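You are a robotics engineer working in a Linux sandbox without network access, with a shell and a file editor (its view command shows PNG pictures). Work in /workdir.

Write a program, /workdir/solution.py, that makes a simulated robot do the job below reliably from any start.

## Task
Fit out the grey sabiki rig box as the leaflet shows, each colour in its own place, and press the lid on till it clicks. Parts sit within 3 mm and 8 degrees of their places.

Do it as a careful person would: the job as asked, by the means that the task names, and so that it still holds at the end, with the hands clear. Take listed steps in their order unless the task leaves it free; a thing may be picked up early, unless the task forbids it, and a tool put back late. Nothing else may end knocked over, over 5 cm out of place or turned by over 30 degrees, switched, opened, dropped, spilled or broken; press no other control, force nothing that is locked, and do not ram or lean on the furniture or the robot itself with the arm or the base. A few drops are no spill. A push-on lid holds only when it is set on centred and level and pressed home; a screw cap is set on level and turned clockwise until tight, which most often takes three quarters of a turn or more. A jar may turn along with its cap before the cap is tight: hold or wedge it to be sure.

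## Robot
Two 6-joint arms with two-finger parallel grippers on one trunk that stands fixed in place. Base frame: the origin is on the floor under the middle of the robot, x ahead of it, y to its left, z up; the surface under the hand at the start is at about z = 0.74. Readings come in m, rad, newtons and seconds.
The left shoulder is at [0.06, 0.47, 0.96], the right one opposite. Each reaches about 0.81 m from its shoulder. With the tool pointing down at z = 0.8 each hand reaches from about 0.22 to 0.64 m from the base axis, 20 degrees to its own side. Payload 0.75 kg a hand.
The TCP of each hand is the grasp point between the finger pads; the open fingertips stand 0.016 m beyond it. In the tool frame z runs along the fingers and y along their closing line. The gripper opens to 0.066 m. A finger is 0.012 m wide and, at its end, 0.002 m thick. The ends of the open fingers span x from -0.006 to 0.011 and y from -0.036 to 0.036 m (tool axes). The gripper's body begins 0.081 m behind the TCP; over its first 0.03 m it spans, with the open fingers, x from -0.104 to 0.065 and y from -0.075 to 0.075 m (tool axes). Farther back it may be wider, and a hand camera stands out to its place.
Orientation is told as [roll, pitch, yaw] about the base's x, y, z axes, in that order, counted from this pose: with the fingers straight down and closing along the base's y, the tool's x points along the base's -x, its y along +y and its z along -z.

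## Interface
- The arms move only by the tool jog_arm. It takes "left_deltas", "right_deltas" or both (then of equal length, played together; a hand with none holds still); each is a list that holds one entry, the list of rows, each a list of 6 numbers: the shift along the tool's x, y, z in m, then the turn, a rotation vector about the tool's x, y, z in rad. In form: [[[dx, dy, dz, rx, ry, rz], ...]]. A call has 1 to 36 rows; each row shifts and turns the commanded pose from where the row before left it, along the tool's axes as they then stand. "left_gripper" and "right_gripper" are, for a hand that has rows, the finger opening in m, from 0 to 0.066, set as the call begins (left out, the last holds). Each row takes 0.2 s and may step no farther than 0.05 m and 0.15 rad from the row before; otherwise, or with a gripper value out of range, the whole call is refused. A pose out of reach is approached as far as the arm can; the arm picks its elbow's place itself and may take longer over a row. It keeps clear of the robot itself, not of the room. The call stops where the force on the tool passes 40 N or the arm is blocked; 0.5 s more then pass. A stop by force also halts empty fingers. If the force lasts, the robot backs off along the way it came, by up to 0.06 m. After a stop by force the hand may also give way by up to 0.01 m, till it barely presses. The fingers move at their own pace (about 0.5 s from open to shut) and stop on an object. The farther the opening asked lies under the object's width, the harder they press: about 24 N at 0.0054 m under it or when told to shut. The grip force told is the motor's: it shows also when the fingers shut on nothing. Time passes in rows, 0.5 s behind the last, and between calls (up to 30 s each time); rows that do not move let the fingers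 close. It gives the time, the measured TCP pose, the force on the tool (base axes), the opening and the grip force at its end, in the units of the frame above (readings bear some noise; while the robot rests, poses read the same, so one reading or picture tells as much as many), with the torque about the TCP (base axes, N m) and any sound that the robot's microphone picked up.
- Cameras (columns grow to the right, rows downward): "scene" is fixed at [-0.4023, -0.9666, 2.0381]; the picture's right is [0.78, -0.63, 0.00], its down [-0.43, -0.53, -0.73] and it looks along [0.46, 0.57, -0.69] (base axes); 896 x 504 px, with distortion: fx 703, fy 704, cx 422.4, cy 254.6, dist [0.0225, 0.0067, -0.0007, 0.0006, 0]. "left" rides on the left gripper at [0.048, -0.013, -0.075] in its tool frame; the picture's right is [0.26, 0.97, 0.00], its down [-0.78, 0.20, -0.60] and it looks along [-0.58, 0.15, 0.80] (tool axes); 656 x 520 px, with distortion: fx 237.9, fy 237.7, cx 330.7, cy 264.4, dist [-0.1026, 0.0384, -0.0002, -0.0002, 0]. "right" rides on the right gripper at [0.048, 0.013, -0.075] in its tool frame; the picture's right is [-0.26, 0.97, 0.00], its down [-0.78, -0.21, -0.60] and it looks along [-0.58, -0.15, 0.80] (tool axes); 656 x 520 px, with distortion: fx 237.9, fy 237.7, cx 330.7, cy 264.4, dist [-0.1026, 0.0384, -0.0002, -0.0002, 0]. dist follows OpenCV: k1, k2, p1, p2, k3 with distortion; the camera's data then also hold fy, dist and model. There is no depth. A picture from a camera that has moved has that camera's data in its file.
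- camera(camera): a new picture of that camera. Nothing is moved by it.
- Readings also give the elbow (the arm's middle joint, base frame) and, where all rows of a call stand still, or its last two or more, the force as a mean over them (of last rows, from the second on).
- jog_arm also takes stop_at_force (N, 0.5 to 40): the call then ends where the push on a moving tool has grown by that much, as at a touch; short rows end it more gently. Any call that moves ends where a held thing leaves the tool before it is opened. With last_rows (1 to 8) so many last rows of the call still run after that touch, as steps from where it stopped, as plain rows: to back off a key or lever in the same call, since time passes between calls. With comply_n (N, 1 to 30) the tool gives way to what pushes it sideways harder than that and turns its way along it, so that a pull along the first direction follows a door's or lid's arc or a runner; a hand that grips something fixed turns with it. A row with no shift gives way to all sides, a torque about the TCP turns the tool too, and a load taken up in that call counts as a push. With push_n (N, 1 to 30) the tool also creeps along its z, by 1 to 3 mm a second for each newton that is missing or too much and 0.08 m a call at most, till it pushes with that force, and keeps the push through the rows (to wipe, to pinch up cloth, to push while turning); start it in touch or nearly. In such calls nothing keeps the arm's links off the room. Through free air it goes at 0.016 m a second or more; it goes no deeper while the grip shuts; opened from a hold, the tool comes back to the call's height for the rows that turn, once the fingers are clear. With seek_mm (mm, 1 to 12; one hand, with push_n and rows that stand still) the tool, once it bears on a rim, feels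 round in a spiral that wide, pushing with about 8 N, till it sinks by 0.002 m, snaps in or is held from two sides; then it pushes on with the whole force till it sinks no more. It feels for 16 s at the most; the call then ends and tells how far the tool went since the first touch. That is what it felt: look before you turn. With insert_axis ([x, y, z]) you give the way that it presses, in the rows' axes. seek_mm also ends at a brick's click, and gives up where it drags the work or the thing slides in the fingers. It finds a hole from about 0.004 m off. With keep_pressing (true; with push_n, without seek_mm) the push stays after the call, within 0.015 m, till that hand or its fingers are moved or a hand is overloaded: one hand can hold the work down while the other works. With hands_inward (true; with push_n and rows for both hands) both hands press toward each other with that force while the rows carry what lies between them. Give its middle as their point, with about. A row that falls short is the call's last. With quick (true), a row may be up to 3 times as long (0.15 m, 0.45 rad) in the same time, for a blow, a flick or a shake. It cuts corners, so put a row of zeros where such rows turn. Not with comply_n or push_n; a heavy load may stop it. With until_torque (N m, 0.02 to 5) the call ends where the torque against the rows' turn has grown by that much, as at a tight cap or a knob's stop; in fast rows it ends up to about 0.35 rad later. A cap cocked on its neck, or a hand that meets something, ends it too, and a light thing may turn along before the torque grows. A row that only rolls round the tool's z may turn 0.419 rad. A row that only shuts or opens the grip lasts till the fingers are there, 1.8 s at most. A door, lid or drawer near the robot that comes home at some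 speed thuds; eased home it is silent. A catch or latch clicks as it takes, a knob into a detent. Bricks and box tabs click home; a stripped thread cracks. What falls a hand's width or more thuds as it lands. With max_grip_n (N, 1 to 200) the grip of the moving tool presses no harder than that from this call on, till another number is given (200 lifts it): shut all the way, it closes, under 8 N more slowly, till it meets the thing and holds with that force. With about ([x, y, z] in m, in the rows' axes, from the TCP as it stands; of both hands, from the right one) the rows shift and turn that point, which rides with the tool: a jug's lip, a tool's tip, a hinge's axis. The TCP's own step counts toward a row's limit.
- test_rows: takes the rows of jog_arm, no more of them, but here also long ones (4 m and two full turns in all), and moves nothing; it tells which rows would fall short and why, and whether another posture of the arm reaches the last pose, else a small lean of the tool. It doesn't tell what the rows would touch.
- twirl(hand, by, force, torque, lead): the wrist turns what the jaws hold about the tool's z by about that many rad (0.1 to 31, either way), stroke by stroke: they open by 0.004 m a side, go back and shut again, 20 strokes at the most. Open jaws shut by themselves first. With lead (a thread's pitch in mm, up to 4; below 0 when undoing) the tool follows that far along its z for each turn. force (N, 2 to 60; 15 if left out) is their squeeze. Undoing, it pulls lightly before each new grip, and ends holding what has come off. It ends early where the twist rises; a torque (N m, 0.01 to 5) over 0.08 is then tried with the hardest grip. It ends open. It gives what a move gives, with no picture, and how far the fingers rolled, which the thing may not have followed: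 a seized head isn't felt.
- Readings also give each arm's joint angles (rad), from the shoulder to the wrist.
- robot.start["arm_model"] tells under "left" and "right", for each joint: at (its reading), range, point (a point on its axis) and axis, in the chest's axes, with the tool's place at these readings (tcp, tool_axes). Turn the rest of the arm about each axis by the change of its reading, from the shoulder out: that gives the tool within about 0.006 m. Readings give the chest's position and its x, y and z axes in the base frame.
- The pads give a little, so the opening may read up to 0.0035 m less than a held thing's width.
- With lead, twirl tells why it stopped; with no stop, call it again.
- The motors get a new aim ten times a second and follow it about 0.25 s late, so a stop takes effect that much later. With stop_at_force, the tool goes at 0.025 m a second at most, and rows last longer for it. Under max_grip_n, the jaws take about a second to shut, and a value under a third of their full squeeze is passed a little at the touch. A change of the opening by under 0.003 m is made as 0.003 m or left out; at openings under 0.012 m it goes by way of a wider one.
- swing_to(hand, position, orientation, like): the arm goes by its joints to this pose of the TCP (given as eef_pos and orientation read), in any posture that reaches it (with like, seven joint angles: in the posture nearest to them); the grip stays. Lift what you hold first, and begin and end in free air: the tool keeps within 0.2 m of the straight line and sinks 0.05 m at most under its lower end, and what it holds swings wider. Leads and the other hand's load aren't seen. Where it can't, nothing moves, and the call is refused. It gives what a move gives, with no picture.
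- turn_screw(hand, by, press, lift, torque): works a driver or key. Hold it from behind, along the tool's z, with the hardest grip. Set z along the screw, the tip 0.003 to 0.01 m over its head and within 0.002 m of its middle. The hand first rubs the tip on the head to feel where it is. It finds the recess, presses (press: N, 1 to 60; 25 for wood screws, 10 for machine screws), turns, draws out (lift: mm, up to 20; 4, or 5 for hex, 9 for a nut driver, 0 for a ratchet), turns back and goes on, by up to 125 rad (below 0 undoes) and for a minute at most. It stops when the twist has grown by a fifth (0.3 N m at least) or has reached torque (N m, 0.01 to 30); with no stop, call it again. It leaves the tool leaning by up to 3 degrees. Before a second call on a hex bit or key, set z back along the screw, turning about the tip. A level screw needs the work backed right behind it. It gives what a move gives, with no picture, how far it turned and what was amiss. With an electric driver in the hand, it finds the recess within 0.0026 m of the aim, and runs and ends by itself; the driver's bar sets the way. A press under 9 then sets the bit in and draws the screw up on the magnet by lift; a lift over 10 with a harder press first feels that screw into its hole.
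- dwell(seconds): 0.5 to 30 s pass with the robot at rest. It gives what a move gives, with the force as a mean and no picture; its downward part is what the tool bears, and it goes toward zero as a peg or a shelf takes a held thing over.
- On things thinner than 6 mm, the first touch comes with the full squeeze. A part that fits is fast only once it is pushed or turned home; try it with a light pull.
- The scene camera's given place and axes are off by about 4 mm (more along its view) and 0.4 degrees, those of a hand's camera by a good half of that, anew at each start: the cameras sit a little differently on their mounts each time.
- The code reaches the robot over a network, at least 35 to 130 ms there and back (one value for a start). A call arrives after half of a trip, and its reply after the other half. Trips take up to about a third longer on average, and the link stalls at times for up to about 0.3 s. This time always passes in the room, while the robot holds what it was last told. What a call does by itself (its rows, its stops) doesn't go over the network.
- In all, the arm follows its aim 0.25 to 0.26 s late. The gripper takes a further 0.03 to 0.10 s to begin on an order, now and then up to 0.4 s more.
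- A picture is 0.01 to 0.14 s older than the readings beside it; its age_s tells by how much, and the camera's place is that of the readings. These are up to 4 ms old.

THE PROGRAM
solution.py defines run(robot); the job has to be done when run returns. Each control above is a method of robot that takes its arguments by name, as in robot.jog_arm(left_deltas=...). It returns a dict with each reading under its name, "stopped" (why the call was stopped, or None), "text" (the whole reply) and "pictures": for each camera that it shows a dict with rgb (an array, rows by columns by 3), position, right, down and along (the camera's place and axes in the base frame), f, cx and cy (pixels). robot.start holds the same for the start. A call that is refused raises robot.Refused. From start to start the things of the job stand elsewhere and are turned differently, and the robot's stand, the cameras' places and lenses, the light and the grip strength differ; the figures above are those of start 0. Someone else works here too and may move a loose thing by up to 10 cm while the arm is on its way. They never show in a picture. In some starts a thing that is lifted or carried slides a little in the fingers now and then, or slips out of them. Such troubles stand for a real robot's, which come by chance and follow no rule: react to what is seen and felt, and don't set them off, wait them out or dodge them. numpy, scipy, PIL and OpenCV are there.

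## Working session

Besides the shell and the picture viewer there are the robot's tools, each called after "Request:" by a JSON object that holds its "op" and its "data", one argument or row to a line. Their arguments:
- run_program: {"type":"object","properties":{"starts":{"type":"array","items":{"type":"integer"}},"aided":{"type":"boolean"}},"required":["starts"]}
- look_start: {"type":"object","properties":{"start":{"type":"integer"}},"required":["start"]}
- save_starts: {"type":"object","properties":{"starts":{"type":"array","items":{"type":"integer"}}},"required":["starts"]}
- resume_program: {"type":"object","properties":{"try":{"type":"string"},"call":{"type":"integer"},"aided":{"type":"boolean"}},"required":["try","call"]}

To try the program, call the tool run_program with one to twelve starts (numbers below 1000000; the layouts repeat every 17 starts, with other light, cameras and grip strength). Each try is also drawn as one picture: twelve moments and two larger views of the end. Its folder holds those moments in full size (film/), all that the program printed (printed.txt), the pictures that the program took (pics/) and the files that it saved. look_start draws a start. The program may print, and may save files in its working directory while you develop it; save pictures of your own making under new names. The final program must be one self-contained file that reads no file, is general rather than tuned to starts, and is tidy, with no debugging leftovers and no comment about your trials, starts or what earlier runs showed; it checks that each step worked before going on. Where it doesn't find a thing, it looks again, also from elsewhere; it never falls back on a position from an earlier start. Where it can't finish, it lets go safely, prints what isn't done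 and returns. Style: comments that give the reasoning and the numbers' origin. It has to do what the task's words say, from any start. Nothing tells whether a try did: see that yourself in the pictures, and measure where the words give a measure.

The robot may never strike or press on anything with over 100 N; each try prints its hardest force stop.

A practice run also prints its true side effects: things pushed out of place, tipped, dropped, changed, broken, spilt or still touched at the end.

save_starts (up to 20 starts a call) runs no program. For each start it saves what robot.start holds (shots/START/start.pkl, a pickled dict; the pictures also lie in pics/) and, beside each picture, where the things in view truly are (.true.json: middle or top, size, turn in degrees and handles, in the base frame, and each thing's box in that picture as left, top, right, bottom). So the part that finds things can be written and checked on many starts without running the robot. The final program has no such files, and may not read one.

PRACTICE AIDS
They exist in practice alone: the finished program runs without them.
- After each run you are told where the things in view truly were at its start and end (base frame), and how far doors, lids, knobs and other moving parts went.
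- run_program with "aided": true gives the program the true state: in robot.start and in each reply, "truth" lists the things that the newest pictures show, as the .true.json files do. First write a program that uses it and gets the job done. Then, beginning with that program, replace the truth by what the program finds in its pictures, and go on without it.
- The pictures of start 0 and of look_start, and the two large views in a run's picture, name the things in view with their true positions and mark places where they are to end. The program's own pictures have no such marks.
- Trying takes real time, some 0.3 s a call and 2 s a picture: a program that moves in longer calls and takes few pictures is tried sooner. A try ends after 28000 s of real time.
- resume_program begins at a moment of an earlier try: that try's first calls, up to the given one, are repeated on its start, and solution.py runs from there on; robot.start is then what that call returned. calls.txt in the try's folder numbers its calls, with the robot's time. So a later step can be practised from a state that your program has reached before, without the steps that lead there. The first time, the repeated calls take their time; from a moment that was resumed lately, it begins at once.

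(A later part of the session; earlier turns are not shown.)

Request:
{"op": "run_program", "data": {
  "starts": [160,165,166,167,168,169,170,171,172,173,174,175]
}}

```text
start 160: the program ran to its end; ended at 880 s after 347 calls; force stops 0; side effects: none; picture: runs/022_start160/film.png
truly, at the start (base frame, m): sinker rack middle [0.388, 0.02, 0.773], turned 92.0 degrees; thinnest pencil sinker middle [0.325, 0.24, 0.783], turned -90.0 degrees; thin pencil sinker middle [0.325, 0.32, 0.783], turned -90.0 degrees; thick pencil sinker middle [0.325, 0.2, 0.783], turned -90.0 degrees; thickest pencil sinker middle [0.325, 0.28, 0.783], turned -90.0 degrees; long divider middle [0.56, -0.24, 0.774], turned -90.0 degrees; short divider middle [0.34, -0.01, 0.775], turned -90.0 degrees; short divider middle [0.34, -0.055, 0.775], turned -90.0 degrees; green bead tube middle [0.317, -0.097, 0.781], turned -87.0 degrees; pink bead tube middle [0.357, -0.115, 0.781], turned -143.0 degrees; snap carton middle [0.351, -0.248, 0.782], turned -155.0 degrees; red rig winder middle [0.465, 0.229, 0.784], turned 0.0 degrees; orange rig winder middle [0.465, 0.331, 0.784], turned 0.0 degrees; yellow rig winder middle [0.465, 0.161, 0.784], turned 0.0 degrees; green rig winder middle [0.465, 0.297, 0.784], turned 0.0 degrees; teal rig winder middle [0.465, 0.365, 0.784], turned 0.0 degrees
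truly, at the end (base frame, m): sinker rack middle [0.448, 0.069, 0.777], turned -90.0 degrees; thinnest pencil sinker middle [0.447, 0.103, 0.792], turned -90.0 degrees; thin pencil sinker middle [0.447, 0.081, 0.792], turned -91.0 degrees; thick pencil sinker middle [0.448, 0.059, 0.792], turned -90.0 degrees; thickest pencil sinker middle [0.447, 0.037, 0.792], turned -90.0 degrees; long divider middle [0.468, 0.011, 0.778], turned -90.0 degrees; short divider middle [0.447, 0.016, 0.779], turned -90.0 degrees; short divider middle [0.447, -0.06, 0.779], turned -90.0 degrees; green bead tube middle [0.448, -0.005, 0.785], turned 108.0 degrees; pink bead tube middle [0.447, -0.038, 0.785], turned -129.0 degrees; snap carton middle [0.448, -0.08, 0.786], turned -90.0 degrees; red rig winder middle [0.499, 0.101, 0.789], turned 180.0 degrees; orange rig winder middle [0.498, 0.07, 0.789], turned 180.0 degrees; yellow rig winder middle [0.499, 0.04, 0.789], turned 180.0 degrees; green rig winder middle [0.5, 0.011, 0.789], turned -180.0 degrees; teal rig winder middle [0.5, -0.02, 0.789], turned 0.0 degrees
The box is fitted out and shut.

start 165: the program ran to its end; ended at 788 s after 317 calls; force stops 0; side effects: none; picture: runs/022_start165/film.png
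truly, at the start (base frame, m): sinker rack middle [0.381, 0.059, 0.773], turned -68.0 degrees; thinnest pencil sinker middle [0.325, 0.24, 0.783], turned -90.0 degrees; thin pencil sinker middle [0.325, 0.32, 0.783], turned -90.0 degrees; thick pencil sinker middle [0.325, 0.2, 0.783], turned -90.0 degrees; thickest pencil sinker middle [0.325, 0.28, 0.783], turned -90.0 degrees; long divider middle [0.56, -0.24, 0.774], turned -90.0 degrees; short divider middle [0.34, -0.01, 0.775], turned -90.0 degrees; short divider middle [0.34, -0.055, 0.775], turned -90.0 degrees; green bead tube middle [0.353, -0.224, 0.781], turned 72.0 degrees; pink bead tube middle [0.372, -0.124, 0.781], turned -136.0 degrees; snap carton middle [0.567, -0.047, 0.782], turned -13.0 degrees; red rig winder middle [0.465, 0.229, 0.784], turned 0.0 degrees; orange rig winder middle [0.465, 0.331, 0.784], turned 0.0 degrees; yellow rig winder middle [0.465, 0.161, 0.784], turned 0.0 degrees; green rig winder middle [0.465, 0.297, 0.784], turned 0.0 degrees; teal rig winder middle [0.465, 0.365, 0.784], turned 0.0 degrees
truly, at the end (base frame, m): sinker rack middle [0.447, 0.069, 0.777], turned -90.0 degrees; thinnest pencil sinker middle [0.447, 0.104, 0.792], turned -92.0 degrees; thin pencil sinker middle [0.447, 0.082, 0.792], turned -91.0 degrees; thick pencil sinker middle [0.447, 0.059, 0.792], turned -90.0 degrees; thickest pencil sinker middle [0.447, 0.037, 0.792], turned -90.0 degrees; long divider middle [0.468, 0.011, 0.778], turned -90.0 degrees; short divider middle [0.448, 0.016, 0.779], turned -90.0 degrees; short divider middle [0.448, -0.06, 0.779], turned -90.0 degrees; green bead tube middle [0.448, -0.005, 0.785], turned -77.0 degrees; pink bead tube middle [0.448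, -0.038, 0.785], turned -120.0 degrees; snap carton middle [0.447, -0.079, 0.786], turned -89.0 degrees; red rig winder middle [0.5, 0.101, 0.789], turned 180.0 degrees; orange rig winder middle [0.499, 0.071, 0.789], turned 180.0 degrees; yellow rig winder middle [0.501, 0.041, 0.789], turned -180.0 degrees; green rig winder middle [0.499, 0.011, 0.789], turned -180.0 degrees; teal rig winder middle [0.499, -0.019, 0.789], turned 0.0 degrees
The box is fitted out and shut.

start 166: the program ran to its end; ended at 986 s after 394 calls; force stops 0; side effects: none; picture: runs/022_start166/film.png
truly, at the start (base frame, m): sinker rack middle [0.34, 0.085, 0.773], turned -90.0 degrees; thinnest pencil sinker middle [0.325, 0.24, 0.783], turned -90.0 degrees; thin pencil sinker middle [0.325, 0.32, 0.783], turned -90.0 degrees; thick pencil sinker middle [0.325, 0.2, 0.783], turned -90.0 degrees; thickest pencil sinker middle [0.325, 0.28, 0.783], turned -90.0 degrees; long divider middle [0.56, -0.24, 0.774], turned -90.0 degrees; short divider middle [0.34, -0.01, 0.775], turned -90.0 degrees; short divider middle [0.34, -0.055, 0.775], turned -90.0 degrees; green bead tube middle [0.364, -0.159, 0.781], turned 25.0 degrees; pink bead tube middle [0.388, 0.063, 0.781], turned -6.0 degrees; snap carton middle [0.365, -0.268, 0.782], turned 59.0 degrees; red rig winder middle [0.465, 0.229, 0.784], turned 0.0 degrees; orange rig winder middle [0.465, 0.331, 0.784], turned 0.0 degrees; yellow rig winder middle [0.465, 0.161, 0.784], turned 0.0 degrees; green rig winder middle [0.465, 0.297, 0.784], turned 0.0 degrees; teal rig winder middle [0.465, 0.365, 0.784], turned 0.0 degrees
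truly, at the end (base frame, m): sinker rack middle [0.448, 0.068, 0.777], turned -90.0 degrees; thinnest pencil sinker middle [0.448, 0.103, 0.792], turned -88.0 degrees; thin pencil sinker middle [0.449, 0.081, 0.792], turned -124.0 degrees; thick pencil sinker middle [0.448, 0.059, 0.792], turned -92.0 degrees; thickest pencil sinker middle [0.448, 0.037, 0.792], turned -91.0 degrees; long divider middle [0.469, 0.01, 0.778], turned -90.0 degrees; short divider middle [0.449, 0.017, 0.779], turned -90.0 degrees; short divider middle [0.448, -0.06, 0.779], turned -90.0 degrees; green bead tube middle [0.449, -0.006, 0.785], turned 46.0 degrees; pink bead tube middle [0.448, -0.038, 0.785], turned -109.0 degrees; snap carton middle [0.448, -0.079, 0.786], turned 90.0 degrees; red rig winder middle [0.5, 0.101, 0.789], turned -180.0 degrees; orange rig winder middle [0.5, 0.07, 0.789], turned -180.0 degrees; yellow rig winder middle [0.501, 0.04, 0.789], turned -180.0 degrees; green rig winder middle [0.499, 0.011, 0.789], turned -180.0 degrees; teal rig winder middle [0.499, -0.02, 0.789], turned 0.0 degrees
12 mm sinker: it slipped out of the fingers
short divider: it slipped out of the fingers
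The box is fitted out and shut.

start 167: the program ran to its end; ended at 1176 s after 472 calls; force stops 0; side effects: none; picture: runs/022_start167/film.png
truly, at the start (base frame, m): sinker rack middle [0.34, 0.085, 0.773], turned -90.0 degrees; thinnest pencil sinker middle [0.325, 0.24, 0.783], turned -90.0 degrees; thin pencil sinker middle [0.325, 0.32, 0.783], turned -90.0 degrees; thick pencil sinker middle [0.325, 0.2, 0.783], turned -90.0 degrees; thickest pencil sinker middle [0.325, 0.28, 0.783], turned -90.0 degrees; long divider middle [0.56, -0.24, 0.774], turned -90.0 degrees; short divider middle [0.34, -0.01, 0.775], turned -90.0 degrees; short divider middle [0.34, -0.055, 0.775], turned -90.0 degrees; green bead tube middle [0.335, -0.133, 0.781], turned 31.0 degrees; pink bead tube middle [0.384, 0.087, 0.781], turned 61.0 degrees; snap carton middle [0.341, -0.087, 0.782], turned 94.0 degrees; red rig winder middle [0.465, 0.229, 0.784], turned 0.0 degrees; orange rig winder middle [0.465, 0.331, 0.784], turned 0.0 degrees; yellow rig winder middle [0.465, 0.161, 0.784], turned 0.0 degrees; green rig winder middle [0.465, 0.297, 0.784], turned 0.0 degrees; teal rig winder middle [0.465, 0.365, 0.784], turned 0.0 degrees
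truly, at the end (base frame, m): sinker rack middle [0.448, 0.069, 0.777], turned -90.0 degrees; thinnest pencil sinker middle [0.448, 0.103, 0.792], turned -93.0 degrees; thin pencil sinker middle [0.448, 0.081, 0.792], turned -93.0 degrees; thick pencil sinker middle [0.448, 0.059, 0.792], turned -90.0 degrees; thickest pencil sinker middle [0.447, 0.037, 0.792], turned -90.0 degrees; long divider middle [0.469, 0.01, 0.778], turned -90.0 degrees; short divider middle [0.448, 0.017, 0.779], turned -90.0 degrees; short divider middle [0.448, -0.061, 0.782], turned -90.0 degrees; green bead tube middle [0.448, -0.006, 0.785], turned -133.0 degrees; pink bead tube middle [0.448, -0.038, 0.785], turned 134.0 degrees; snap carton middle [0.448, -0.08, 0.786], turned 90.0 degrees; red rig winder middle [0.499, 0.101, 0.789], turned 0.0 degrees; orange rig winder middle [0.498, 0.07, 0.789], turned 0.0 degrees; yellow rig winder middle [0.498, 0.04, 0.789], turned 0.0 degrees; green rig winder middle [0.499, 0.01, 0.789], turned -1.0 degrees; teal rig winder middle [0.499, -0.02, 0.789], turned 0.0 degrees
sinker rack: it slipped out of the fingers
snap carton: it slipped out of the fingers
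The box is fitted out and shut.

start 168: the program ran to its end; ended at 883 s after 332 calls; force stops 0; side effects: none; picture: runs/022_start168/film.png
truly, at the start (base frame, m): sinker rack middle [0.39, 0.135, 0.773], turned -90.0 degrees; thinnest pencil sinker middle [0.375, 0.29, 0.783], turned -90.0 degrees; thin pencil sinker middle [0.375, 0.37, 0.783], turned -90.0 degrees; thick pencil sinker middle [0.375, 0.25, 0.783], turned -90.0 degrees; thickest pencil sinker middle [0.375, 0.33, 0.783], turned -90.0 degrees; long divider middle [0.61, -0.19, 0.774], turned -90.0 degrees; short divider middle [0.39, 0.04, 0.775], turned -90.0 degrees; short divider middle [0.39, -0.005, 0.775], turned -90.0 degrees; green bead tube middle [0.419, -0.093, 0.781], turned -19.0 degrees; pink bead tube middle [0.447, 0.073, 0.781], turned 91.0 degrees; snap carton middle [0.418, -0.145, 0.782], turned -167.0 degrees; red rig winder middle [0.515, 0.279, 0.784], turned 0.0 degrees; orange rig winder middle [0.515, 0.381, 0.784], turned 0.0 degrees; yellow rig winder middle [0.515, 0.211, 0.784], turned 0.0 degrees; green rig winder middle [0.515, 0.347, 0.784], turned 0.0 degrees; teal rig winder middle [0.515, 0.415, 0.784], turned 0.0 degrees
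truly, at the end (base frame, m): sinker rack middle [0.498, 0.118, 0.777], turned -90.0 degrees; thinnest pencil sinker middle [0.498, 0.153, 0.792], turned -91.0 degrees; thin pencil sinker middle [0.498, 0.13, 0.792], turned -91.0 degrees; thick pencil sinker middle [0.498, 0.109, 0.792], turned -90.0 degrees; thickest pencil sinker middle [0.498, 0.086, 0.792], turned -90.0 degrees; long divider middle [0.519, 0.06, 0.778], turned -90.0 degrees; short divider middle [0.498, 0.065, 0.779], turned -90.0 degrees; short divider middle [0.498, -0.011, 0.779], turned -90.0 degrees; green bead tube middle [0.498, 0.044, 0.785], turned -63.0 degrees; pink bead tube middle [0.498, 0.011, 0.785], turned -27.0 degrees; snap carton middle [0.497, -0.029, 0.786], turned 91.0 degrees; red rig winder middle [0.549, 0.15, 0.789], turned 180.0 degrees; orange rig winder middle [0.55, 0.12, 0.789], turned -180.0 degrees; yellow rig winder middle [0.55, 0.09, 0.789], turned 180.0 degrees; green rig winder middle [0.55, 0.06, 0.789], turned -180.0 degrees; teal rig winder middle [0.55, 0.03, 0.789], turned 0.0 degrees
sinker rack: the fingers shut to 0.0 mm on 29.8 mm
The box is fitted out and shut.

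start 169: the program ran to its end; ended at 872 s after 341 calls; force stops 0; side effects: none; picture: runs/022_start169/film.png
truly, at the start (base frame, m): sinker rack middle [0.34, 0.085, 0.773], turned -90.0 degrees; thinnest pencil sinker middle [0.325, 0.24, 0.783], turned -90.0 degrees; thin pencil sinker middle [0.325, 0.32, 0.783], turned -90.0 degrees; thick pencil sinker middle [0.325, 0.2, 0.783], turned -90.0 degrees; thickest pencil sinker middle [0.325, 0.28, 0.783], turned -90.0 degrees; long divider middle [0.56, -0.24, 0.774], turned -90.0 degrees; short divider middle [0.34, -0.01, 0.775], turned -90.0 degrees; short divider middle [0.34, -0.055, 0.775], turned -90.0 degrees; green bead tube middle [0.615, -0.144, 0.751], turned 100.0 degrees; pink bead tube middle [0.358, -0.108, 0.781], turned 129.0 degrees; snap carton middle [0.356, -0.222, 0.782], turned -123.0 degrees; red rig winder middle [0.465, 0.229, 0.784], turned 0.0 degrees; orange rig winder middle [0.465, 0.331, 0.784], turned 0.0 degrees; yellow rig winder middle [0.465, 0.161, 0.784], turned 0.0 degrees; green rig winder middle [0.465, 0.297, 0.784], turned 0.0 degrees; teal rig winder middle [0.465, 0.365, 0.784], turned 0.0 degrees
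truly, at the end (base frame, m): sinker rack middle [0.448, 0.068, 0.777], turned -90.0 degrees; thinnest pencil sinker middle [0.448, 0.103, 0.792], turned -91.0 degrees; thin pencil sinker middle [0.448, 0.081, 0.792], turned -91.0 degrees; thick pencil sinker middle [0.448, 0.058, 0.792], turned -92.0 degrees; thickest pencil sinker middle [0.448, 0.036, 0.792], turned -89.0 degrees; long divider middle [0.468, 0.01, 0.778], turned -90.0 degrees; short divider middle [0.448, 0.017, 0.779], turned -90.0 degrees; short divider middle [0.448, -0.061, 0.779], turned -90.0 degrees; green bead tube middle [0.448, -0.006, 0.785], turned 109.0 degrees; pink bead tube middle [0.448, -0.038, 0.785], turned 135.0 degrees; snap carton middle [0.447, -0.079, 0.786], turned -90.0 degrees; red rig winder middle [0.499, 0.101, 0.789], turned -2.0 degrees; orange rig winder middle [0.5, 0.07, 0.788], turned 0.0 degrees; yellow rig winder middle [0.498, 0.041, 0.789], turned 0.0 degrees; green rig winder middle [0.499, 0.011, 0.789], turned -2.0 degrees; teal rig winder middle [0.499, -0.019, 0.789], turned 0.0 degrees
green bead tube: it does not go in as it is held
The box is fitted out and shut.

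start 170: the program ran to its end; ended at 927 s after 374 calls; force stops 0; side effects: none; picture: runs/022_start170/film.png
truly, at the start (base frame, m): sinker rack middle [0.323, 0.031, 0.773], turned 87.0 degrees; thinnest pencil sinker middle [0.325, 0.19, 0.783], turned -90.0 degrees; thin pencil sinker middle [0.325, 0.27, 0.783], turned -90.0 degrees; thick pencil sinker middle [0.325, 0.15, 0.783], turned -90.0 degrees; thickest pencil sinker middle [0.325, 0.23, 0.783], turned -90.0 degrees; long divider middle [0.56, -0.29, 0.774], turned -90.0 degrees; short divider middle [0.34, -0.06, 0.775], turned -90.0 degrees; short divider middle [0.34, -0.105, 0.775], turned -90.0 degrees; green bead tube middle [0.562, -0.157, 0.781], turned 79.0 degrees; pink bead tube middle [0.343, -0.268, 0.781], turned -171.0 degrees; snap carton middle [0.64, -0.294, 0.754], turned 102.0 degrees; red rig winder middle [0.465, 0.179, 0.784], turned 0.0 degrees; orange rig winder middle [0.465, 0.281, 0.784], turned 0.0 degrees; yellow rig winder middle [0.465, 0.111, 0.784], turned 0.0 degrees; green rig winder middle [0.465, 0.247, 0.784], turned 0.0 degrees; teal rig winder middle [0.465, 0.315, 0.784], turned 0.0 degrees
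truly, at the end (base frame, m): sinker rack middle [0.448, 0.017, 0.777], turned -90.0 degrees; thinnest pencil sinker middle [0.448, 0.051, 0.792], turned -89.0 degrees; thin pencil sinker middle [0.448, 0.029, 0.792], turned -88.0 degrees; thick pencil sinker middle [0.448, 0.008, 0.792], turned -91.0 degrees; thickest pencil sinker middle [0.449, -0.015, 0.792], turned -93.0 degrees; long divider middle [0.468, -0.04, 0.778], turned -90.0 degrees; short divider middle [0.448, -0.034, 0.779], turned -90.0 degrees; short divider middle [0.448, -0.11, 0.779], turned -90.0 degrees; green bead tube middle [0.448, -0.056, 0.785], turned 111.0 degrees; pink bead tube middle [0.448, -0.089, 0.785], turned -157.0 degrees; snap carton middle [0.448, -0.129, 0.786], turned 90.0 degrees; red rig winder middle [0.499, 0.05, 0.789], turned -180.0 degrees; orange rig winder middle [0.5, 0.02, 0.789], turned -179.0 degrees; yellow rig winder middle [0.5, -0.01, 0.789], turned -180.0 degrees; green rig winder middle [0.501, -0.04, 0.789], turned 0.0 degrees; teal rig winder middle [0.5, -0.07, 0.789], turned 180.0 degrees
The box is fitted out and shut.

start 171: the program ran to its end; ended at 2672 s after 739 calls; force stops 0; side effects: none; picture: runs/022_start171/film.png
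truly, at the start (base frame, m): sinker rack middle [0.34, 0.135, 0.773], turned -90.0 degrees; thinnest pencil sinker middle [0.325, 0.29, 0.783], turned -90.0 degrees; thin pencil sinker middle [0.325, 0.37, 0.783], turned -90.0 degrees; thick pencil sinker middle [0.325, 0.25, 0.783], turned -90.0 degrees; thickest pencil sinker middle [0.325, 0.33, 0.783], turned -90.0 degrees; long divider middle [0.56, -0.19, 0.774], turned -90.0 degrees; short divider middle [0.34, 0.04, 0.775], turned -90.0 degrees; short divider middle [0.34, -0.005, 0.775], turned -90.0 degrees; green bead tube middle [0.318, -0.162, 0.781], turned -38.0 degrees; pink bead tube middle [0.372, -0.164, 0.781], turned -87.0 degrees; snap carton middle [0.567, -0.044, 0.782], turned -113.0 degrees; red rig winder middle [0.465, 0.279, 0.784], turned 0.0 degrees; orange rig winder middle [0.465, 0.381, 0.784], turned 0.0 degrees; yellow rig winder middle [0.465, 0.211, 0.784], turned 0.0 degrees; green rig winder middle [0.465, 0.347, 0.784], turned 0.0 degrees; teal rig winder middle [0.465, 0.415, 0.784], turned 0.0 degrees
truly, at the end (base frame, m): sinker rack middle [0.45, 0.118, 0.777], turned -91.0 degrees; thinnest pencil sinker middle [0.45, 0.153, 0.792], turned -98.0 degrees; thin pencil sinker middle [0.45, 0.13, 0.792], turned -94.0 degrees; thick pencil sinker middle [0.449, 0.108, 0.792], turned -97.0 degrees; thickest pencil sinker middle [0.449, 0.087, 0.792], turned -94.0 degrees; long divider middle [0.469, 0.061, 0.778], turned -91.0 degrees; short divider middle [0.448, 0.067, 0.779], turned -91.0 degrees; short divider middle [0.447, -0.01, 0.779], turned -91.0 degrees; green bead tube middle [0.448, 0.045, 0.785], turned 169.0 degrees; pink bead tube middle [0.447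, 0.012, 0.785], turned 154.0 degrees; snap carton middle [0.446, -0.029, 0.786], turned 89.0 degrees; red rig winder middle [0.5, 0.15, 0.789], turned -2.0 degrees; orange rig winder middle [0.5, 0.12, 0.788], turned -2.0 degrees; yellow rig winder middle [0.5, 0.09, 0.789], turned -1.0 degrees; green rig winder middle [0.5, 0.06, 0.788], turned -3.0 degrees; teal rig winder middle [0.499, 0.03, 0.789], turned -1.0 degrees
sinker rack: the fingers have no room around it
sinker rack: the fingers have no room around it
sinker rack: the fingers have no room around it
sinker rack: the fingers shut to 20.1 mm on 30.0 mm
sinker rack: the fingers have no room around it
sinker rack: the fingers have no room around it
sinker rack: the fingers have no room around it
sinker rack: the fingers have no room around it
sinker rack: the fingers have no room around it
sinker rack: the fingers have no room around it
Not done: sinker rack, 16 mm sinker, 14 mm sinker, 12 mm sinker, 10 mm sinker, lid

start 172: the program ran to its end; ended at 1281 s after 449 calls; force stops 0; side effects: none; picture: runs/022_start172/film.png
truly, at the start (base frame, m): sinker rack middle [0.328, 0.04, 0.773], turned -24.0 degrees; thinnest pencil sinker middle [0.325, 0.24, 0.783], turned -90.0 degrees; thin pencil sinker middle [0.325, 0.32, 0.783], turned -90.0 degrees; thick pencil sinker middle [0.325, 0.2, 0.783], turned -90.0 degrees; thickest pencil sinker middle [0.325, 0.28, 0.783], turned -90.0 degrees; long divider middle [0.56, -0.24, 0.774], turned -90.0 degrees; short divider middle [0.34, -0.01, 0.775], turned -90.0 degrees; short divider middle [0.34, -0.055, 0.775], turned -90.0 degrees; green bead tube middle [0.32, -0.171, 0.781], turned 0.0 degrees; pink bead tube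 middle [0.573, 0.06, 0.781], turned 85.0 degrees; snap carton middle [0.368, -0.157, 0.782], turned 12.0 degrees; red rig winder middle [0.465, 0.229, 0.784], turned 0.0 degrees; orange rig winder middle [0.465, 0.331, 0.784], turned 0.0 degrees; yellow rig winder middle [0.465, 0.161, 0.784], turned 0.0 degrees; green rig winder middle [0.465, 0.297, 0.784], turned 0.0 degrees; teal rig winder middle [0.465, 0.365, 0.784], turned 0.0 degrees
truly, at the end (base frame, m): sinker rack middle [0.448, 0.069, 0.777], turned -90.0 degrees; thinnest pencil sinker middle [0.448, 0.104, 0.792], turned -94.0 degrees; thin pencil sinker middle [0.448, 0.081, 0.792], turned -92.0 degrees; thick pencil sinker middle [0.448, 0.06, 0.792], turned -90.0 degrees; thickest pencil sinker middle [0.448, 0.037, 0.792], turned -90.0 degrees; long divider middle [0.469, 0.011, 0.778], turned -90.0 degrees; short divider middle [0.448, 0.016, 0.779], turned -90.0 degrees; short divider middle [0.448, -0.06, 0.779], turned -90.0 degrees; green bead tube middle [0.448, -0.005, 0.785], turned -150.0 degrees; pink bead tube middle [0.448, -0.038, 0.785], turned 59.0 degrees; snap carton middle [0.448, -0.079, 0.786], turned 90.0 degrees; red rig winder middle [0.498, 0.101, 0.789], turned -1.0 degrees; orange rig winder middle [0.499, 0.071, 0.789], turned -1.0 degrees; yellow rig winder middle [0.497, 0.041, 0.789], turned -2.0 degrees; green rig winder middle [0.5, 0.011, 0.789], turned -3.0 degrees; teal rig winder middle [0.498, -0.019, 0.789], turned 0.0 degrees
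sinker rack: it slipped out of the fingers
sinker rack: the pose is out of reach
12 mm sinker: it slipped out of the fingers
The box is fitted out and shut.

start 173: the program ran to its end; ended at 903 s after 354 calls; force stops 0; side effects: none; picture: runs/022_start173/film.png
truly, at the start (base frame, m): sinker rack middle [0.318, 0.052, 0.773], turned 171.0 degrees; thinnest pencil sinker middle [0.325, 0.24, 0.783], turned -90.0 degrees; thin pencil sinker middle [0.325, 0.32, 0.783], turned -90.0 degrees; thick pencil sinker middle [0.325, 0.2, 0.783], turned -90.0 degrees; thickest pencil sinker middle [0.325, 0.28, 0.783], turned -90.0 degrees; long divider middle [0.56, -0.24, 0.774], turned -90.0 degrees; short divider middle [0.34, -0.01, 0.775], turned -90.0 degrees; short divider middle [0.34, -0.055, 0.775], turned -90.0 degrees; green bead tube middle [0.615, -0.215, 0.751], turned 71.0 degrees; pink bead tube middle [0.388, -0.086, 0.781], turned 53.0 degrees; snap carton middle [0.33, -0.114, 0.782], turned -69.0 degrees; red rig winder middle [0.465, 0.229, 0.784], turned 0.0 degrees; orange rig winder middle [0.465, 0.331, 0.784], turned 0.0 degrees; yellow rig winder middle [0.465, 0.161, 0.784], turned 0.0 degrees; green rig winder middle [0.465, 0.297, 0.784], turned 0.0 degrees; teal rig winder middle [0.465, 0.365, 0.784], turned 0.0 degrees
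truly, at the end (base frame, m): sinker rack middle [0.448, 0.069, 0.777], turned -90.0 degrees; thinnest pencil sinker middle [0.448, 0.103, 0.792], turned -90.0 degrees; thin pencil sinker middle [0.448, 0.081, 0.792], turned -90.0 degrees; thick pencil sinker middle [0.448, 0.06, 0.792], turned -91.0 degrees; thickest pencil sinker middle [0.448, 0.037, 0.792], turned -90.0 degrees; long divider middle [0.469, 0.011, 0.778], turned -90.0 degrees; short divider middle [0.448, 0.017, 0.779], turned -90.0 degrees; short divider middle [0.448, -0.06, 0.779], turned -90.0 degrees; green bead tube middle [0.449, -0.005, 0.785], turned -19.0 degrees; pink bead tube middle [0.449, -0.038, 0.785], turned 61.0 degrees; snap carton middle [0.448, -0.079, 0.786], turned -90.0 degrees; red rig winder middle [0.5, 0.101, 0.789], turned 180.0 degrees; orange rig winder middle [0.5, 0.071, 0.789], turned 179.0 degrees; yellow rig winder middle [0.498, 0.041, 0.789], turned 0.0 degrees; green rig winder middle [0.499, 0.011, 0.789], turned 180.0 degrees; teal rig winder middle [0.5, -0.019, 0.789], turned 0.0 degrees
green bead tube: it does not go in as it is held
The box is fitted out and shut.

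start 174: the program ran to its end; ended at 843 s after 320 calls; force stops 0; side effects: none; picture: runs/022_start174/film.png
truly, at the start (base frame, m): sinker rack middle [0.327, 0.063, 0.773], turned -177.0 degrees; thinnest pencil sinker middle [0.325, 0.24, 0.783], turned -90.0 degrees; thin pencil sinker middle [0.325, 0.32, 0.783], turned -90.0 degrees; thick pencil sinker middle [0.325, 0.2, 0.783], turned -90.0 degrees; thickest pencil sinker middle [0.325, 0.28, 0.783], turned -90.0 degrees; long divider middle [0.56, -0.24, 0.774], turned -90.0 degrees; short divider middle [0.34, -0.01, 0.775], turned -90.0 degrees; short divider middle [0.34, -0.055, 0.775], turned -90.0 degrees; green bead tube middle [0.611, -0.258, 0.763], turned -140.0 degrees; pink bead tube middle [0.61, -0.077, 0.751], turned -72.0 degrees; snap carton middle [0.316, -0.241, 0.782], turned -24.0 degrees; red rig winder middle [0.465, 0.229, 0.784], turned 0.0 degrees; orange rig winder middle [0.465, 0.331, 0.784], turned 0.0 degrees; yellow rig winder middle [0.465, 0.161, 0.784], turned 0.0 degrees; green rig winder middle [0.465, 0.297, 0.784], turned 0.0 degrees; teal rig winder middle [0.465, 0.365, 0.784], turned 0.0 degrees
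truly, at the end (base frame, m): sinker rack middle [0.447, 0.069, 0.777], turned -90.0 degrees; thinnest pencil sinker middle [0.447, 0.103, 0.792], turned -91.0 degrees; thin pencil sinker middle [0.447, 0.082, 0.792], turned -91.0 degrees; thick pencil sinker middle [0.447, 0.06, 0.792], turned -90.0 degrees; thickest pencil sinker middle [0.447, 0.038, 0.792], turned -90.0 degrees; long divider middle [0.468, 0.011, 0.778], turned -90.0 degrees; short divider middle [0.447, 0.016, 0.779], turned -90.0 degrees; short divider middle [0.447, -0.06, 0.779], turned -90.0 degrees; green bead tube middle [0.447, -0.005, 0.785], turned -93.0 degrees; pink bead tube middle [0.447, -0.038, 0.785], turned -25.0 degrees; snap carton middle [0.446, -0.079, 0.786], turned -90.0 degrees; red rig winder middle [0.498, 0.1, 0.789], turned -180.0 degrees; orange rig winder middle [0.498, 0.07, 0.789], turned -180.0 degrees; yellow rig winder middle [0.499, 0.04, 0.789], turned 180.0 degrees; green rig winder middle [0.497, 0.01, 0.789], turned 0.0 degrees; teal rig winder middle [0.499, -0.02, 0.789], turned -1.0 degrees
The box is fitted out and shut.

start 175: the program ran to its end; ended at 778 s after 311 calls; force stops 0; side effects: none; picture: runs/022_start175/film.png
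truly, at the start (base frame, m): sinker rack middle [0.34, 0.085, 0.773], turned -90.0 degrees; thinnest pencil sinker middle [0.325, 0.24, 0.783], turned -90.0 degrees; thin pencil sinker middle [0.325, 0.32, 0.783], turned -90.0 degrees; thick pencil sinker middle [0.325, 0.2, 0.783], turned -90.0 degrees; thickest pencil sinker middle [0.325, 0.28, 0.783], turned -90.0 degrees; long divider middle [0.56, -0.24, 0.774], turned -90.0 degrees; short divider middle [0.34, -0.01, 0.775], turned -90.0 degrees; short divider middle [0.34, -0.055, 0.775], turned -90.0 degrees; green bead tube middle [0.58, -0.009, 0.781], turned -176.0 degrees; pink bead tube middle [0.392, -0.046, 0.781], turned -4.0 degrees; snap carton middle [0.353, -0.179, 0.782], turned -116.0 degrees; red rig winder middle [0.465, 0.229, 0.784], turned 0.0 degrees; orange rig winder middle [0.465, 0.331, 0.784], turned 0.0 degrees; yellow rig winder middle [0.465, 0.161, 0.784], turned 0.0 degrees; green rig winder middle [0.465, 0.297, 0.784], turned 0.0 degrees; teal rig winder middle [0.465, 0.365, 0.784], turned 0.0 degrees
truly, at the end (base frame, m): sinker rack middle [0.447, 0.069, 0.777], turned -90.0 degrees; thinnest pencil sinker middle [0.447, 0.103, 0.792], turned -91.0 degrees; thin pencil sinker middle [0.447, 0.082, 0.792], turned -91.0 degrees; thick pencil sinker middle [0.447, 0.059, 0.792], turned -90.0 degrees; thickest pencil sinker middle [0.447, 0.037, 0.792], turned -90.0 degrees; long divider middle [0.468, 0.011, 0.778], turned -90.0 degrees; short divider middle [0.447, 0.016, 0.779], turned -90.0 degrees; short divider middle [0.447, -0.06, 0.779], turned -90.0 degrees; green bead tube middle [0.448, -0.005, 0.785], turned -122.0 degrees; pink bead tube middle [0.448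, -0.038, 0.785], turned -3.0 degrees; snap carton middle [0.448, -0.08, 0.786], turned -90.0 degrees; red rig winder middle [0.5, 0.1, 0.789], turned -179.0 degrees; orange rig winder middle [0.499, 0.071, 0.789], turned -180.0 degrees; yellow rig winder middle [0.5, 0.04, 0.789], turned -180.0 degrees; green rig winder middle [0.499, 0.011, 0.789], turned -180.0 degrees; teal rig winder middle [0.501, -0.02, 0.789], turned 0.0 degrees
The box is fitted out and shut.
```

```bash
cd /workdir; grep -nE "FIT|PRINT|examine|review|inspect|stereo" runs/022_start171/log.txt | sed -E 's/ +/ /g' | cut -c1-210 | head -48
```

```text
59: 35 90.9 == FIT sinker rack True (-0.4 -1.2 0.2 | 0.3 0.4 0.1)
85: 48 121.7 == FIT 16 mm sinker True (-0.7 0.4 -0.0 | -1.0 0.3 0.0)
110: 60 147.4 == FIT 14 mm sinker True (0.2 0.7 -0.0 | -0.3 -0.7 0.0)
135: 72 174.6 == FIT 12 mm sinker True (0.3 0.4 -0.0 | -0.3 -0.5 -0.0)
176: 93 218.9 == FIT 10 mm sinker True (2.2 -1.1 0.0 | 0.9 1.6 -0.0)
212: 111 260.6 == FIT long divider True (-0.0 0.4 -0.0 | 0.0 -0.1 0.2)
240: 125 294.4 == FIT short divider True (-0.7 -0.7 -0.0 | 4.3 -0.5 0.3)
268: 139 326.5 == FIT short divider True (-0.3 -0.1 -0.0 | -1.2 -0.6 -0.2)
323: 169 398.9 examine snap carton 0.61/1.25 [-32.6 -90.4 27.9] z[-0.01 -0. 1. ] x[ 1. -0. 0.01] (2, 0.15) hunch [-31.5 -90.5 28. ] z[0. 0. 1.] x[1. 0. 0.]
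325: 169 398.9 == FIT snap carton True (0.0 0.0 0.0 | 0.0 0.0 0.0)
350: 181 430.2 == FIT pink bead tube True (0.3 0.5 0.0 | 2.9 -1.7 -0.0)
375: 194 462.4 == FIT green bead tube True (-0.6 -0.7 -0.1 | 0.2 1.5 -0.0)
401: 208 500.1 == FIT purple winder True (1.6 -0.4 0.0 | -0.2 -0.1 -0.1)
425: 220 527.5 == FIT blue winder True (-0.9 0.7 -0.0 | 1.3 0.0 0.0)
449: 233 557.6 == FIT teal winder True (-1.2 0.3 0.0 | -0.4 0.0 -0.0)
473: 246 589.7 == FIT green winder True (0.2 0.2 0.0 | 0.3 0.1 -0.1)
497: 258 614.7 == FIT yellow winder True (0.8 0.0 0.0 | 0.3 0.2 -0.2)
521: 270 641.1 == FIT orange winder True (-0.4 -0.0 -0.1 | -0.2 -0.0 0.1)
545: 282 665.5 == FIT red winder True (1.0 0.2 -0.0 | -0.1 -0.1 0.2)
555: 288 676.1 review S0.73 S0.75 S0.69 S0.53 S0.90 S0.86 S0.84 S0.69 S0.72 S0.69 S0.73 S0.73 S0.76 S0.80 S0.73 S0.74 S0.77
563: 290 688.4 PRINT sinker rack: the fingers have no room around it
574: 296 716.3 examine sinker rack 0.75/1.26 [-31.3 58.1 18.6] z[-0.03 -0. 1. ] x[ 1. -0. 0.03] (2, 0.15) hunch [-31. 58.3 19. ] z[-0.04 -0. 1. ] x[ 1. -0. 0.04]
577: 296 716.3 PRINT sinker rack: the fingers have no room around it
588: 302 757.2 examine sinker rack 0.76/1.01 [-31.3 58.1 18.6] z[-0.03 -0. 1. ] x[ 1. -0. 0.03] (2, 0.15) hunch [-31.1 58.3 19. ] z[-0.04 -0. 1. ] x[ 1. -0. 0.04]
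591: 302 757.2 PRINT sinker rack: the fingers have no room around it
611: 314 834.3 examine sinker rack 0.32/0.77 [-34.6 93.7 62.3] z[ 1. -0. 0.09] x[-0.05 -0.88 0.48] (4, 1.5) hunch [-35.2 97.5 97.4] z[-0.01 -0.99 0.13] x[ 1. -0. 0.05]
612: 314 834.3 examine sinker rack 0.72/0.71 [-31.4 57.9 17.9] z[-1. 0. -0.03] x[ 0.03 -0. -1. ] (4, 1.5) hunch [-31.3 58.1 18.6] z[-0.03 -0. 1. ] x[ 1. -0. 0.03]
626: 322 883.8 examine sinker rack 0.54/1.28 [-32.8 58.1 32.6] z[0.96 0. 0.3 ] x[-0.29 0.09 0.95] (4, 1.5) hunch [-47.3 50.8 73.4] z[-0.29 0.15 0.94] x[-0.95 0.02 -0.3 ]
639: 330 921.6 PRINT sinker rack: the fingers shut to 20.1 mm on 30.0 mm
659: 342 975.3 examine sinker rack 0.35/0.75 [-30.1 80.4 39.8] z[ 1. -0.02 0.05] x[-0.04 0.13 0.99] (4, 1.5) hunch [-33.9 98.7 100.1] z[-1. 0.02 -0.07] x[-0.03 -0.99 0.15]
660: 342 975.3 examine sinker rack 0.41/1.17 [-29.6 59.4 33.2] z[-0.1 0.02 0.99] x[ 0.99 -0.02 0.1 ] (4, 1.5) hunch [-32.1 58.7 32.1] z[ 0.98 -0.01 0.19] x[-0.18 0.29 0.94]
674: 350 1022.9 examine sinker rack 0.45/1.20 [-30.4 59.5 33.9] z[ 0.99 -0.02 0.13] x[ 0.13 -0.02 -0.99] (4, 1.5) hunch [-41.1 54.3 61.3] z[-0.24 0.01 0.97] x[ 0.97 -0.04 0.24]
690: 359 1063.3 examine sinker rack 0.23/0.44 [ 64.9 -33.5 42.5] z[-0.66 0.1 0.74] x[-0.74 0.03 -0.67] (4, 1.5) hunch [ 67.9 -58.7 14.8] z[-1. 0. 0.] x[-0. -0. -1.]
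706: 368 1102.4 examine sinker rack 0.28/0.72 [-30.6 85.9 40.1] z[-0.09 0.03 1. ] x[ 1. -0.02 0.09] (4, 1.5) hunch [-36.6 83.4 64.4] z[-0.2 -0.24 0.95] x[ 0.98 -0.02 0.2 ]
725: 379 1158.3 examine sinker rack 0.46/0.60 [ 59.5 -244.7 16.2] z[ 0.85 -0.02 0.53] x[-0.53 0.05 0.85] (4, 1.5) hunch [ 67.4 -245.6 14.9] z[ 1. 0. -0.] x[-0. 0. -1.]
739: 387 1192.5 examine sinker rack 0.68/0.92 [ 52.8 -273.7 32.4] z[ 0.73 -0. 0.69] x[-0.68 -0.15 0.72] (4, 1.5) hunch [ 65.4 -277.7 14.8] z[ 1. 0.01 -0. ] x[-0. 0. -1.]
755: 396 1224.9 examine sinker rack 0.25/0.26 [-96.3 393.3 15.6] z[0. 1. 0.08] x[ 0.01 0.08 -1. ] (4, 1.5) hunch [-71.7 364.6 45.9] z[ 0.01 1. -0.01] x[ 1. -0.01 0. ]
771: 405 1255.8 examine sinker rack 0.46/0.64 [ 48.4 -346. 43.3] z[ 0.77 -0. 0.64] x[ 0.36 0.82 -0.43] (4, 1.5) hunch [ 39.9 -364.6 45.9] z[ 1. -0. 0.] x[-0. -1. -0.]
778: 408 1285.3 PRINT sinker rack: the fingers have no room around it
779: 408 1285.3 == FIT sinker rack False None
791: 414 1296.7 examine sinker rack 0.28/0.69 [ 232.1 -490.3 -3. ] z[-0. 0. 1.] x[ 0.54 0.84 -0. ] (0.3, 0.1) hunch [ 232.1 -490.3 -3. ] z[-0. 0. 1.] x[ 0.54 0.84 -0. ]
792: 414 1296.7 examine sinker rack 0.65/0.61 [ 48.1 -280.5 36. ] z[ 0.87 -0.04 0.49] x[-0.47 0.18 0.86] (4, 1.5) hunch [ 52.8 -273.7 32.4] z[ 0.73 -0. 0.69] x[-0.68 -0.15 0.72]
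797: 416 1328.9 examine sinker rack 0.23/0.63 [ 166.9 -444. -3. ] z[ 0. -0. 1.] x[-0.28 0.96 0. ] (0.3, 0.1) hunch [ 166.9 -444. -3. ] z[ 0. -0. 1.] x[-0.28 0.96 0. ]
811: 424 1362.1 examine sinker rack 0.07/0.13 [ 30.6 -395.2 45.9] z[-1. -0.06 0.01] x[ 0.06 -1. -0.01] (0.3, 0.1) hunch [ 28.9 -394.6 45.9] z[0. 1. 0.] x[ 1. -0. 0.]
825: 432 1395.5 examine sinker rack 0.73/0.71 [ 54.9 -269.9 30.2] z[-0.72 0. -0.69] x[-0.68 -0.19 0.71] (4, 1.5) hunch [ 65. -261. 14.8] z[ 1. -0. -0.] x[-0. -0. -1.]
843: 442 1435.8 examine sinker rack 0.21/0.39 [ 74.9 -85.9 15.1] z[-0.01 0. 1. ] x[-1. 0.02 -0.01] (0.3, 0.1) hunch [ 67.7 -85.5 14.8] z[-1. 0. 0.] x[-0. -0. -1.]
857: 450 1463.2 examine sinker rack 0.37/0.49 [-198.9 -163.8 45.4] z[ 0.79 0.56 -0.23] x[-0.54 0.46 -0.71] (4, 1.5) hunch [-266.4 -178.7 27.9] z[-0.09 1. -0. ] x[1. 0.09 0. ]
873: 459 1504.1 examine sinker rack 0.38/1.02 [-30.3 55.4 34.9] z[-0.09 -0. 1. ] x[ 1. -0.02 0.09] (4, 1.5) hunch [-35.9 67.4 34.5] z[ 0.1 -0.1 0.99] x[ 0.99 0.01 -0.1 ]
```

```bash
cd /workdir && grep -nE "short divider|carton|review|PRINT" runs/022_start167/log.txt | sed -E 's/ +/ /g' | cut -c1-200 | sed -n 1,70p
```

```text
21: 17 37.6 search snap carton 1.11 [-138.9 -97. 24. ] z[-0. 0. 1.] x[-1. -0.09 -0. ] (0.3, 0.1)
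42: 26 71.5 PRINT sinker rack: it slipped out of the fingers
368: 196 447.8 pick short divider ('left', 95, 3.0, 0)
374: 200 466.1 see short divider True 0.84/61 moved (-0.3 -0.2 -0.0 | 0.1 -0.1 0.4) at [-140.3 -20.2 17. ] (2, 0.15)
378: 203 470.9 see short divider True 0.69/20 moved (-0.5 -0.1 -0.0 | -0.3 0.2 -0.5) at [-140.7 -20.3 17. ] (2, 0.15)
390: 208 484.3 GO_IN short divider True height 0 final
394: 211 487.7 confirm short divider 0.84/48 0.88/44 0.81/42 0.67/21 0.90/41 moved (0.2 -0.6 -0.0 | 3.2 -0.3 -1.3) (2, 0.15)
395: 211 487.7 == FIT short divider True (0.2 -0.6 -0.0 | 3.2 -0.3 -1.3)
396: 211 487.7 pick short divider ('right', 95, 3.0, 0)
402: 216 508.2 see short divider True 0.84/29 moved (-0.2 -0.4 0.0 | 0.2 0.3 0.1) at [-140.2 -65.4 17. ] (2, 0.15)
405: 218 511.3 see short divider True 0.87/39 moved (0.1 0.2 -0.0 | -0.1 0.3 0.5) at [-140.1 -65.2 17. ] (2, 0.15)
409: 221 516.8 see short divider True 0.82/16 moved (-0.2 0.1 -0.0 | 0.6 0.1 0.4) at [-140.3 -65.1 17. ] (2, 0.15)
422: 227 533.3 GO_IN short divider True height 0 final
426: 230 537.0 confirm short divider 0.83/75 0.84/82 0.75/84 0.66/97 0.81/83 moved (-1.5 0.9 0.0 | 0.2 -2.9 0.7) (2, 0.15)
427: 230 537.0 == FIT short divider True (-1.5 0.9 0.0 | 0.2 -2.9 0.7)
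428: 230 537.0 pick snap carton ('right', 0, 28.4, 0)
432: 232 543.5 see snap carton True 0.62/148 0.62/148 moved (0.9 -0.5 -0.0 | 0.3 -0.3 -0.9) at [-138. -97.5 23.9] (0.3, 0.1)
433: 232 543.5 search again snap carton 1.41 [-138.2 -97.5 23.9] z[-0. -0. 1.] x[-1. -0.09 -0. ] (0.3, 0.1)
437: 235 551.0 see snap carton True 0.64/105 moved (0.5 0.2 0.0 | 0.1 0.6 -0.2) at [-137.8 -97.4 23.9] (1, 0.1)
441: 236 555.4 PRINT snap carton: it slipped out of the fingers
452: 244 571.7 search snap carton 1.15 [-73. -85.8 24. ] z[-0.01 -0. 1. ] x[ 1. -0.04 0.01] (0.3, 0.1)
462: 250 585.6 examine snap carton 0.57/1.18 [-73. -85.7 23.9] z[-0.02 -0. 1. ] x[ 1. -0.07 0.02] (0.3, 0.1) hunch [-73. -85.8 24. ] z[-0.01 -0. 1. ] x[ 1. -0.04 0.01]
463: 250 585.6 pick snap carton ('right', 192, 26.5, 0)
467: 252 591.7 see snap carton False 0.11/149 0.26/120 moved (0.0 0.0 0.0 | 0.0 0.0 0.0) at [-73. -85.7 23.9] (0.3, 0.1)
477: 258 603.8 search snap carton 0.64 [-161.4 -101.9 14.4] z[0.4 0.92 0. ] x[ 0. 0. -1.] (0.3, 0.1)
478: 258 603.8 search snap carton 1.02 [-164. -101.6 24. ] z[0. 0.01 1. ] x[-0.88 0.48 -0. ] (0.3, 0.1)
488: 264 618.1 examine snap carton 0.65/1.30 [-164.2 -102. 24.1] z[0. 0. 1.] x[-0.87 0.49 0. ] (0.3, 0.1) hunch [-164. -101.6 24. ] z[0. 0.01 1. ] x[-0.88 0.48 -0. ]
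489: 264 618.1 pick snap carton ('right', 192, 26.5, 0)
493: 266 628.9 see snap carton False 0.20/149 0.20/149 moved (0.0 0.0 0.0 | 0.0 0.0 0.0) at [-164.2 -102. 24.1] (0.3, 0.1)
503: 272 644.3 search snap carton 0.84 [-162.2 -103.7 24. ] z[-0.01 0.01 1. ] x[ 0.43 0.9 -0. ] (0.3, 0.1)
504: 272 644.3 search snap carton 1.22 [-164.1 -102.2 24. ] z[ 0. -0. 1.] x[-0.87 0.5 0. ] (0.3, 0.1)
505: 272 644.3 search snap carton 1.23 [-164.2 -101.9 24. ] z[0.01 0. 1. ] x[-0.88 0.48 0. ] (0.3, 0.1)
506: 272 644.3 search snap carton 1.38 [-164.1 -101.9 24. ] z[0. 0. 1.] x[-0.87 0.5 -0. ] (0.3, 0.1)
507: 272 644.3 examine snap carton 0.65/1.28 [-164.2 -101.9 24.1] z[ 0. -0. 1.] x[-0.87 0.49 0. ] (0.3, 0.1) hunch [-164.1 -101.9 24. ] z[0. 0. 1.] x[-0.87 0.5 -0. ]
508: 272 644.3 pick snap carton ('right', 192, 26.5, 0)
512: 274 660.6 see snap carton False 0.22/114 0.22/114 moved (0.0 0.0 0.0 | 0.0 0.0 0.0) at [-164.2 -101.9 24.1] (0.3, 0.1)
516: 277 666.5 see snap carton True 0.34/98 moved (0.0 0.7 0.0 | 0.2 -0.4 -1.5) at [-164.2 -101.3 24.1] (1, 0.1)
528: 282 679.7 GO_IN snap carton True height 0 final
532: 285 683.4 confirm snap carton 0.64/124 0.65/125 0.56/120 0.41/91 0.66/125 moved (0.4 0.0 0.1 | 0.4 1.7 -1.0) (2, 0.15)
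533: 285 683.4 == FIT snap carton True (0.4 0.0 0.1 | 0.4 1.7 -1.0)
833: 448 1105.3 review S0.74 S0.71 S0.70 S0.65 S0.50 S0.80 S0.85 S0.61 S0.61 S0.71 S0.68 S0.70 S0.72 S0.74 S0.78 S0.71 S0.71 S0.78
870: 470 1166.9 PRINT The box is fitted out and shut.
```

```bash
cd /workdir && grep -nE "see sinker rack" runs/022_start171/log.txt | sed -E 's/ +/ /g' | cut -c1-150 | head -20; sed -n 556,563p runs/022_start171/log.txt | cut -c1-200; grep -n "review" dev/hooks.py
```

```text
37: 24 61.9 see sinker rack True 0.88/364 moved (-0.1 -0.2 -0.1 | 0.5 0.2 0.1) at [-140.1 74.6 14.8] (0.3, 0.1)
42: 27 74.7 see sinker rack True 0.77/326 moved (-0.0 -0.1 0.0 | -0.3 0.6 -0.0) at [-140.2 74.5 14.6] (1, 0.1)
74: 42 109.1 see sinker rack True 0.80/281 moved (-0.4 0.2 -0.1 | -0.4 -0.2 -0.0) at [-32.3 57. 19.1] (0.3, 0.1)
100: 55 138.0 see sinker rack True 0.75/234 moved (-0.0 0.4 0.1 | 0.1 -0.2 -0.3) at [-32.3 57.5 19.2] (0.3, 0.1)
125: 67 164.7 see sinker rack True 0.70/188 moved (-0.9 0.5 0.1 | 0.2 -0.3 -0.1) at [-33.2 58. 19.2] (0.3, 0.1)
150: 79 190.6 see sinker rack True 0.70/107 moved (-0.4 0.2 0.0 | 0.2 -0.2 0.1) at [-33.6 58.2 19.3] (0.3, 0.1)
159: 84 200.2 see sinker rack True 0.79/67 moved (-0.2 0.2 0.0 | 0.1 -0.1 0.2) at [-33.8 58.5 19.3] (0.3, 0.1)
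163: 86 202.4 see sinker rack True 0.65/83 moved (-0.4 0.2 0.0 | 0.1 -0.1 0.3) at [-34.2 58.6 19.3] (0.3, 0.1)
560: 290 688.4 see sinker rack True 0.85/245 moved (2.6 -0.9 -0.0 | -0.3 -0.1 -0.5) at [-31.5 57.7 19.3] (0.3, 0.1)
631: 324 905.6 see sinker rack True 0.62/213 0.61/216 moved (0.2 0.3 1.0 | -6.8 4.6 -2.2) at [-32.6 58.4 33.6] (4, 1.5)
634: 326 908.4 see sinker rack True 0.63/208 0.60/210 moved (0.5 0.3 -1.5 | -4.2 1.7 -0.9) at [-32.1 58.7 32.1] (4, 1.5)
 288  676.1  pick sinker rack ('left', 485, 29.8, 0)
 289  688.4     land  l at [-33.5  44.8  95.5] off (0.9 0.6 0.3 | -0.3 -0.1 0.2) lag [ -1   4   4   8  -2 -10] sag [ 0  8  5  9  1 -9] F [0.8, -2.4, 2.1] gap 34.0
 289  688.4   travel l [-34.  44.  95.] z [ 0.01  0.27 -0.96] q [ 0.84  0.91  0.83 -0.22  1.59  2.4 ]
 290  688.4    look l score 0.51  news (0.4 0.1 -0.2 | 0.0 0.1 -0.0) off (1.3 0.7 0.0 | -0.3 0.0 0.2)
 290  688.4    see sinker rack True 0.85/245 moved (2.6 -0.9 -0.0 | -0.3 -0.1 -0.5) at [-31.5  57.7  19.3] (0.3, 0.1)
 290  688.4  pick sinker rack None
 290  688.4   DISLODGED sinker rack
 290  688.4 PRINT sinker rack: the fingers have no room around it
84:_rv = review
85:def review(b, c):
86:    _FB.clear(); _rv(b, c); log('   review', *_FB)
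```

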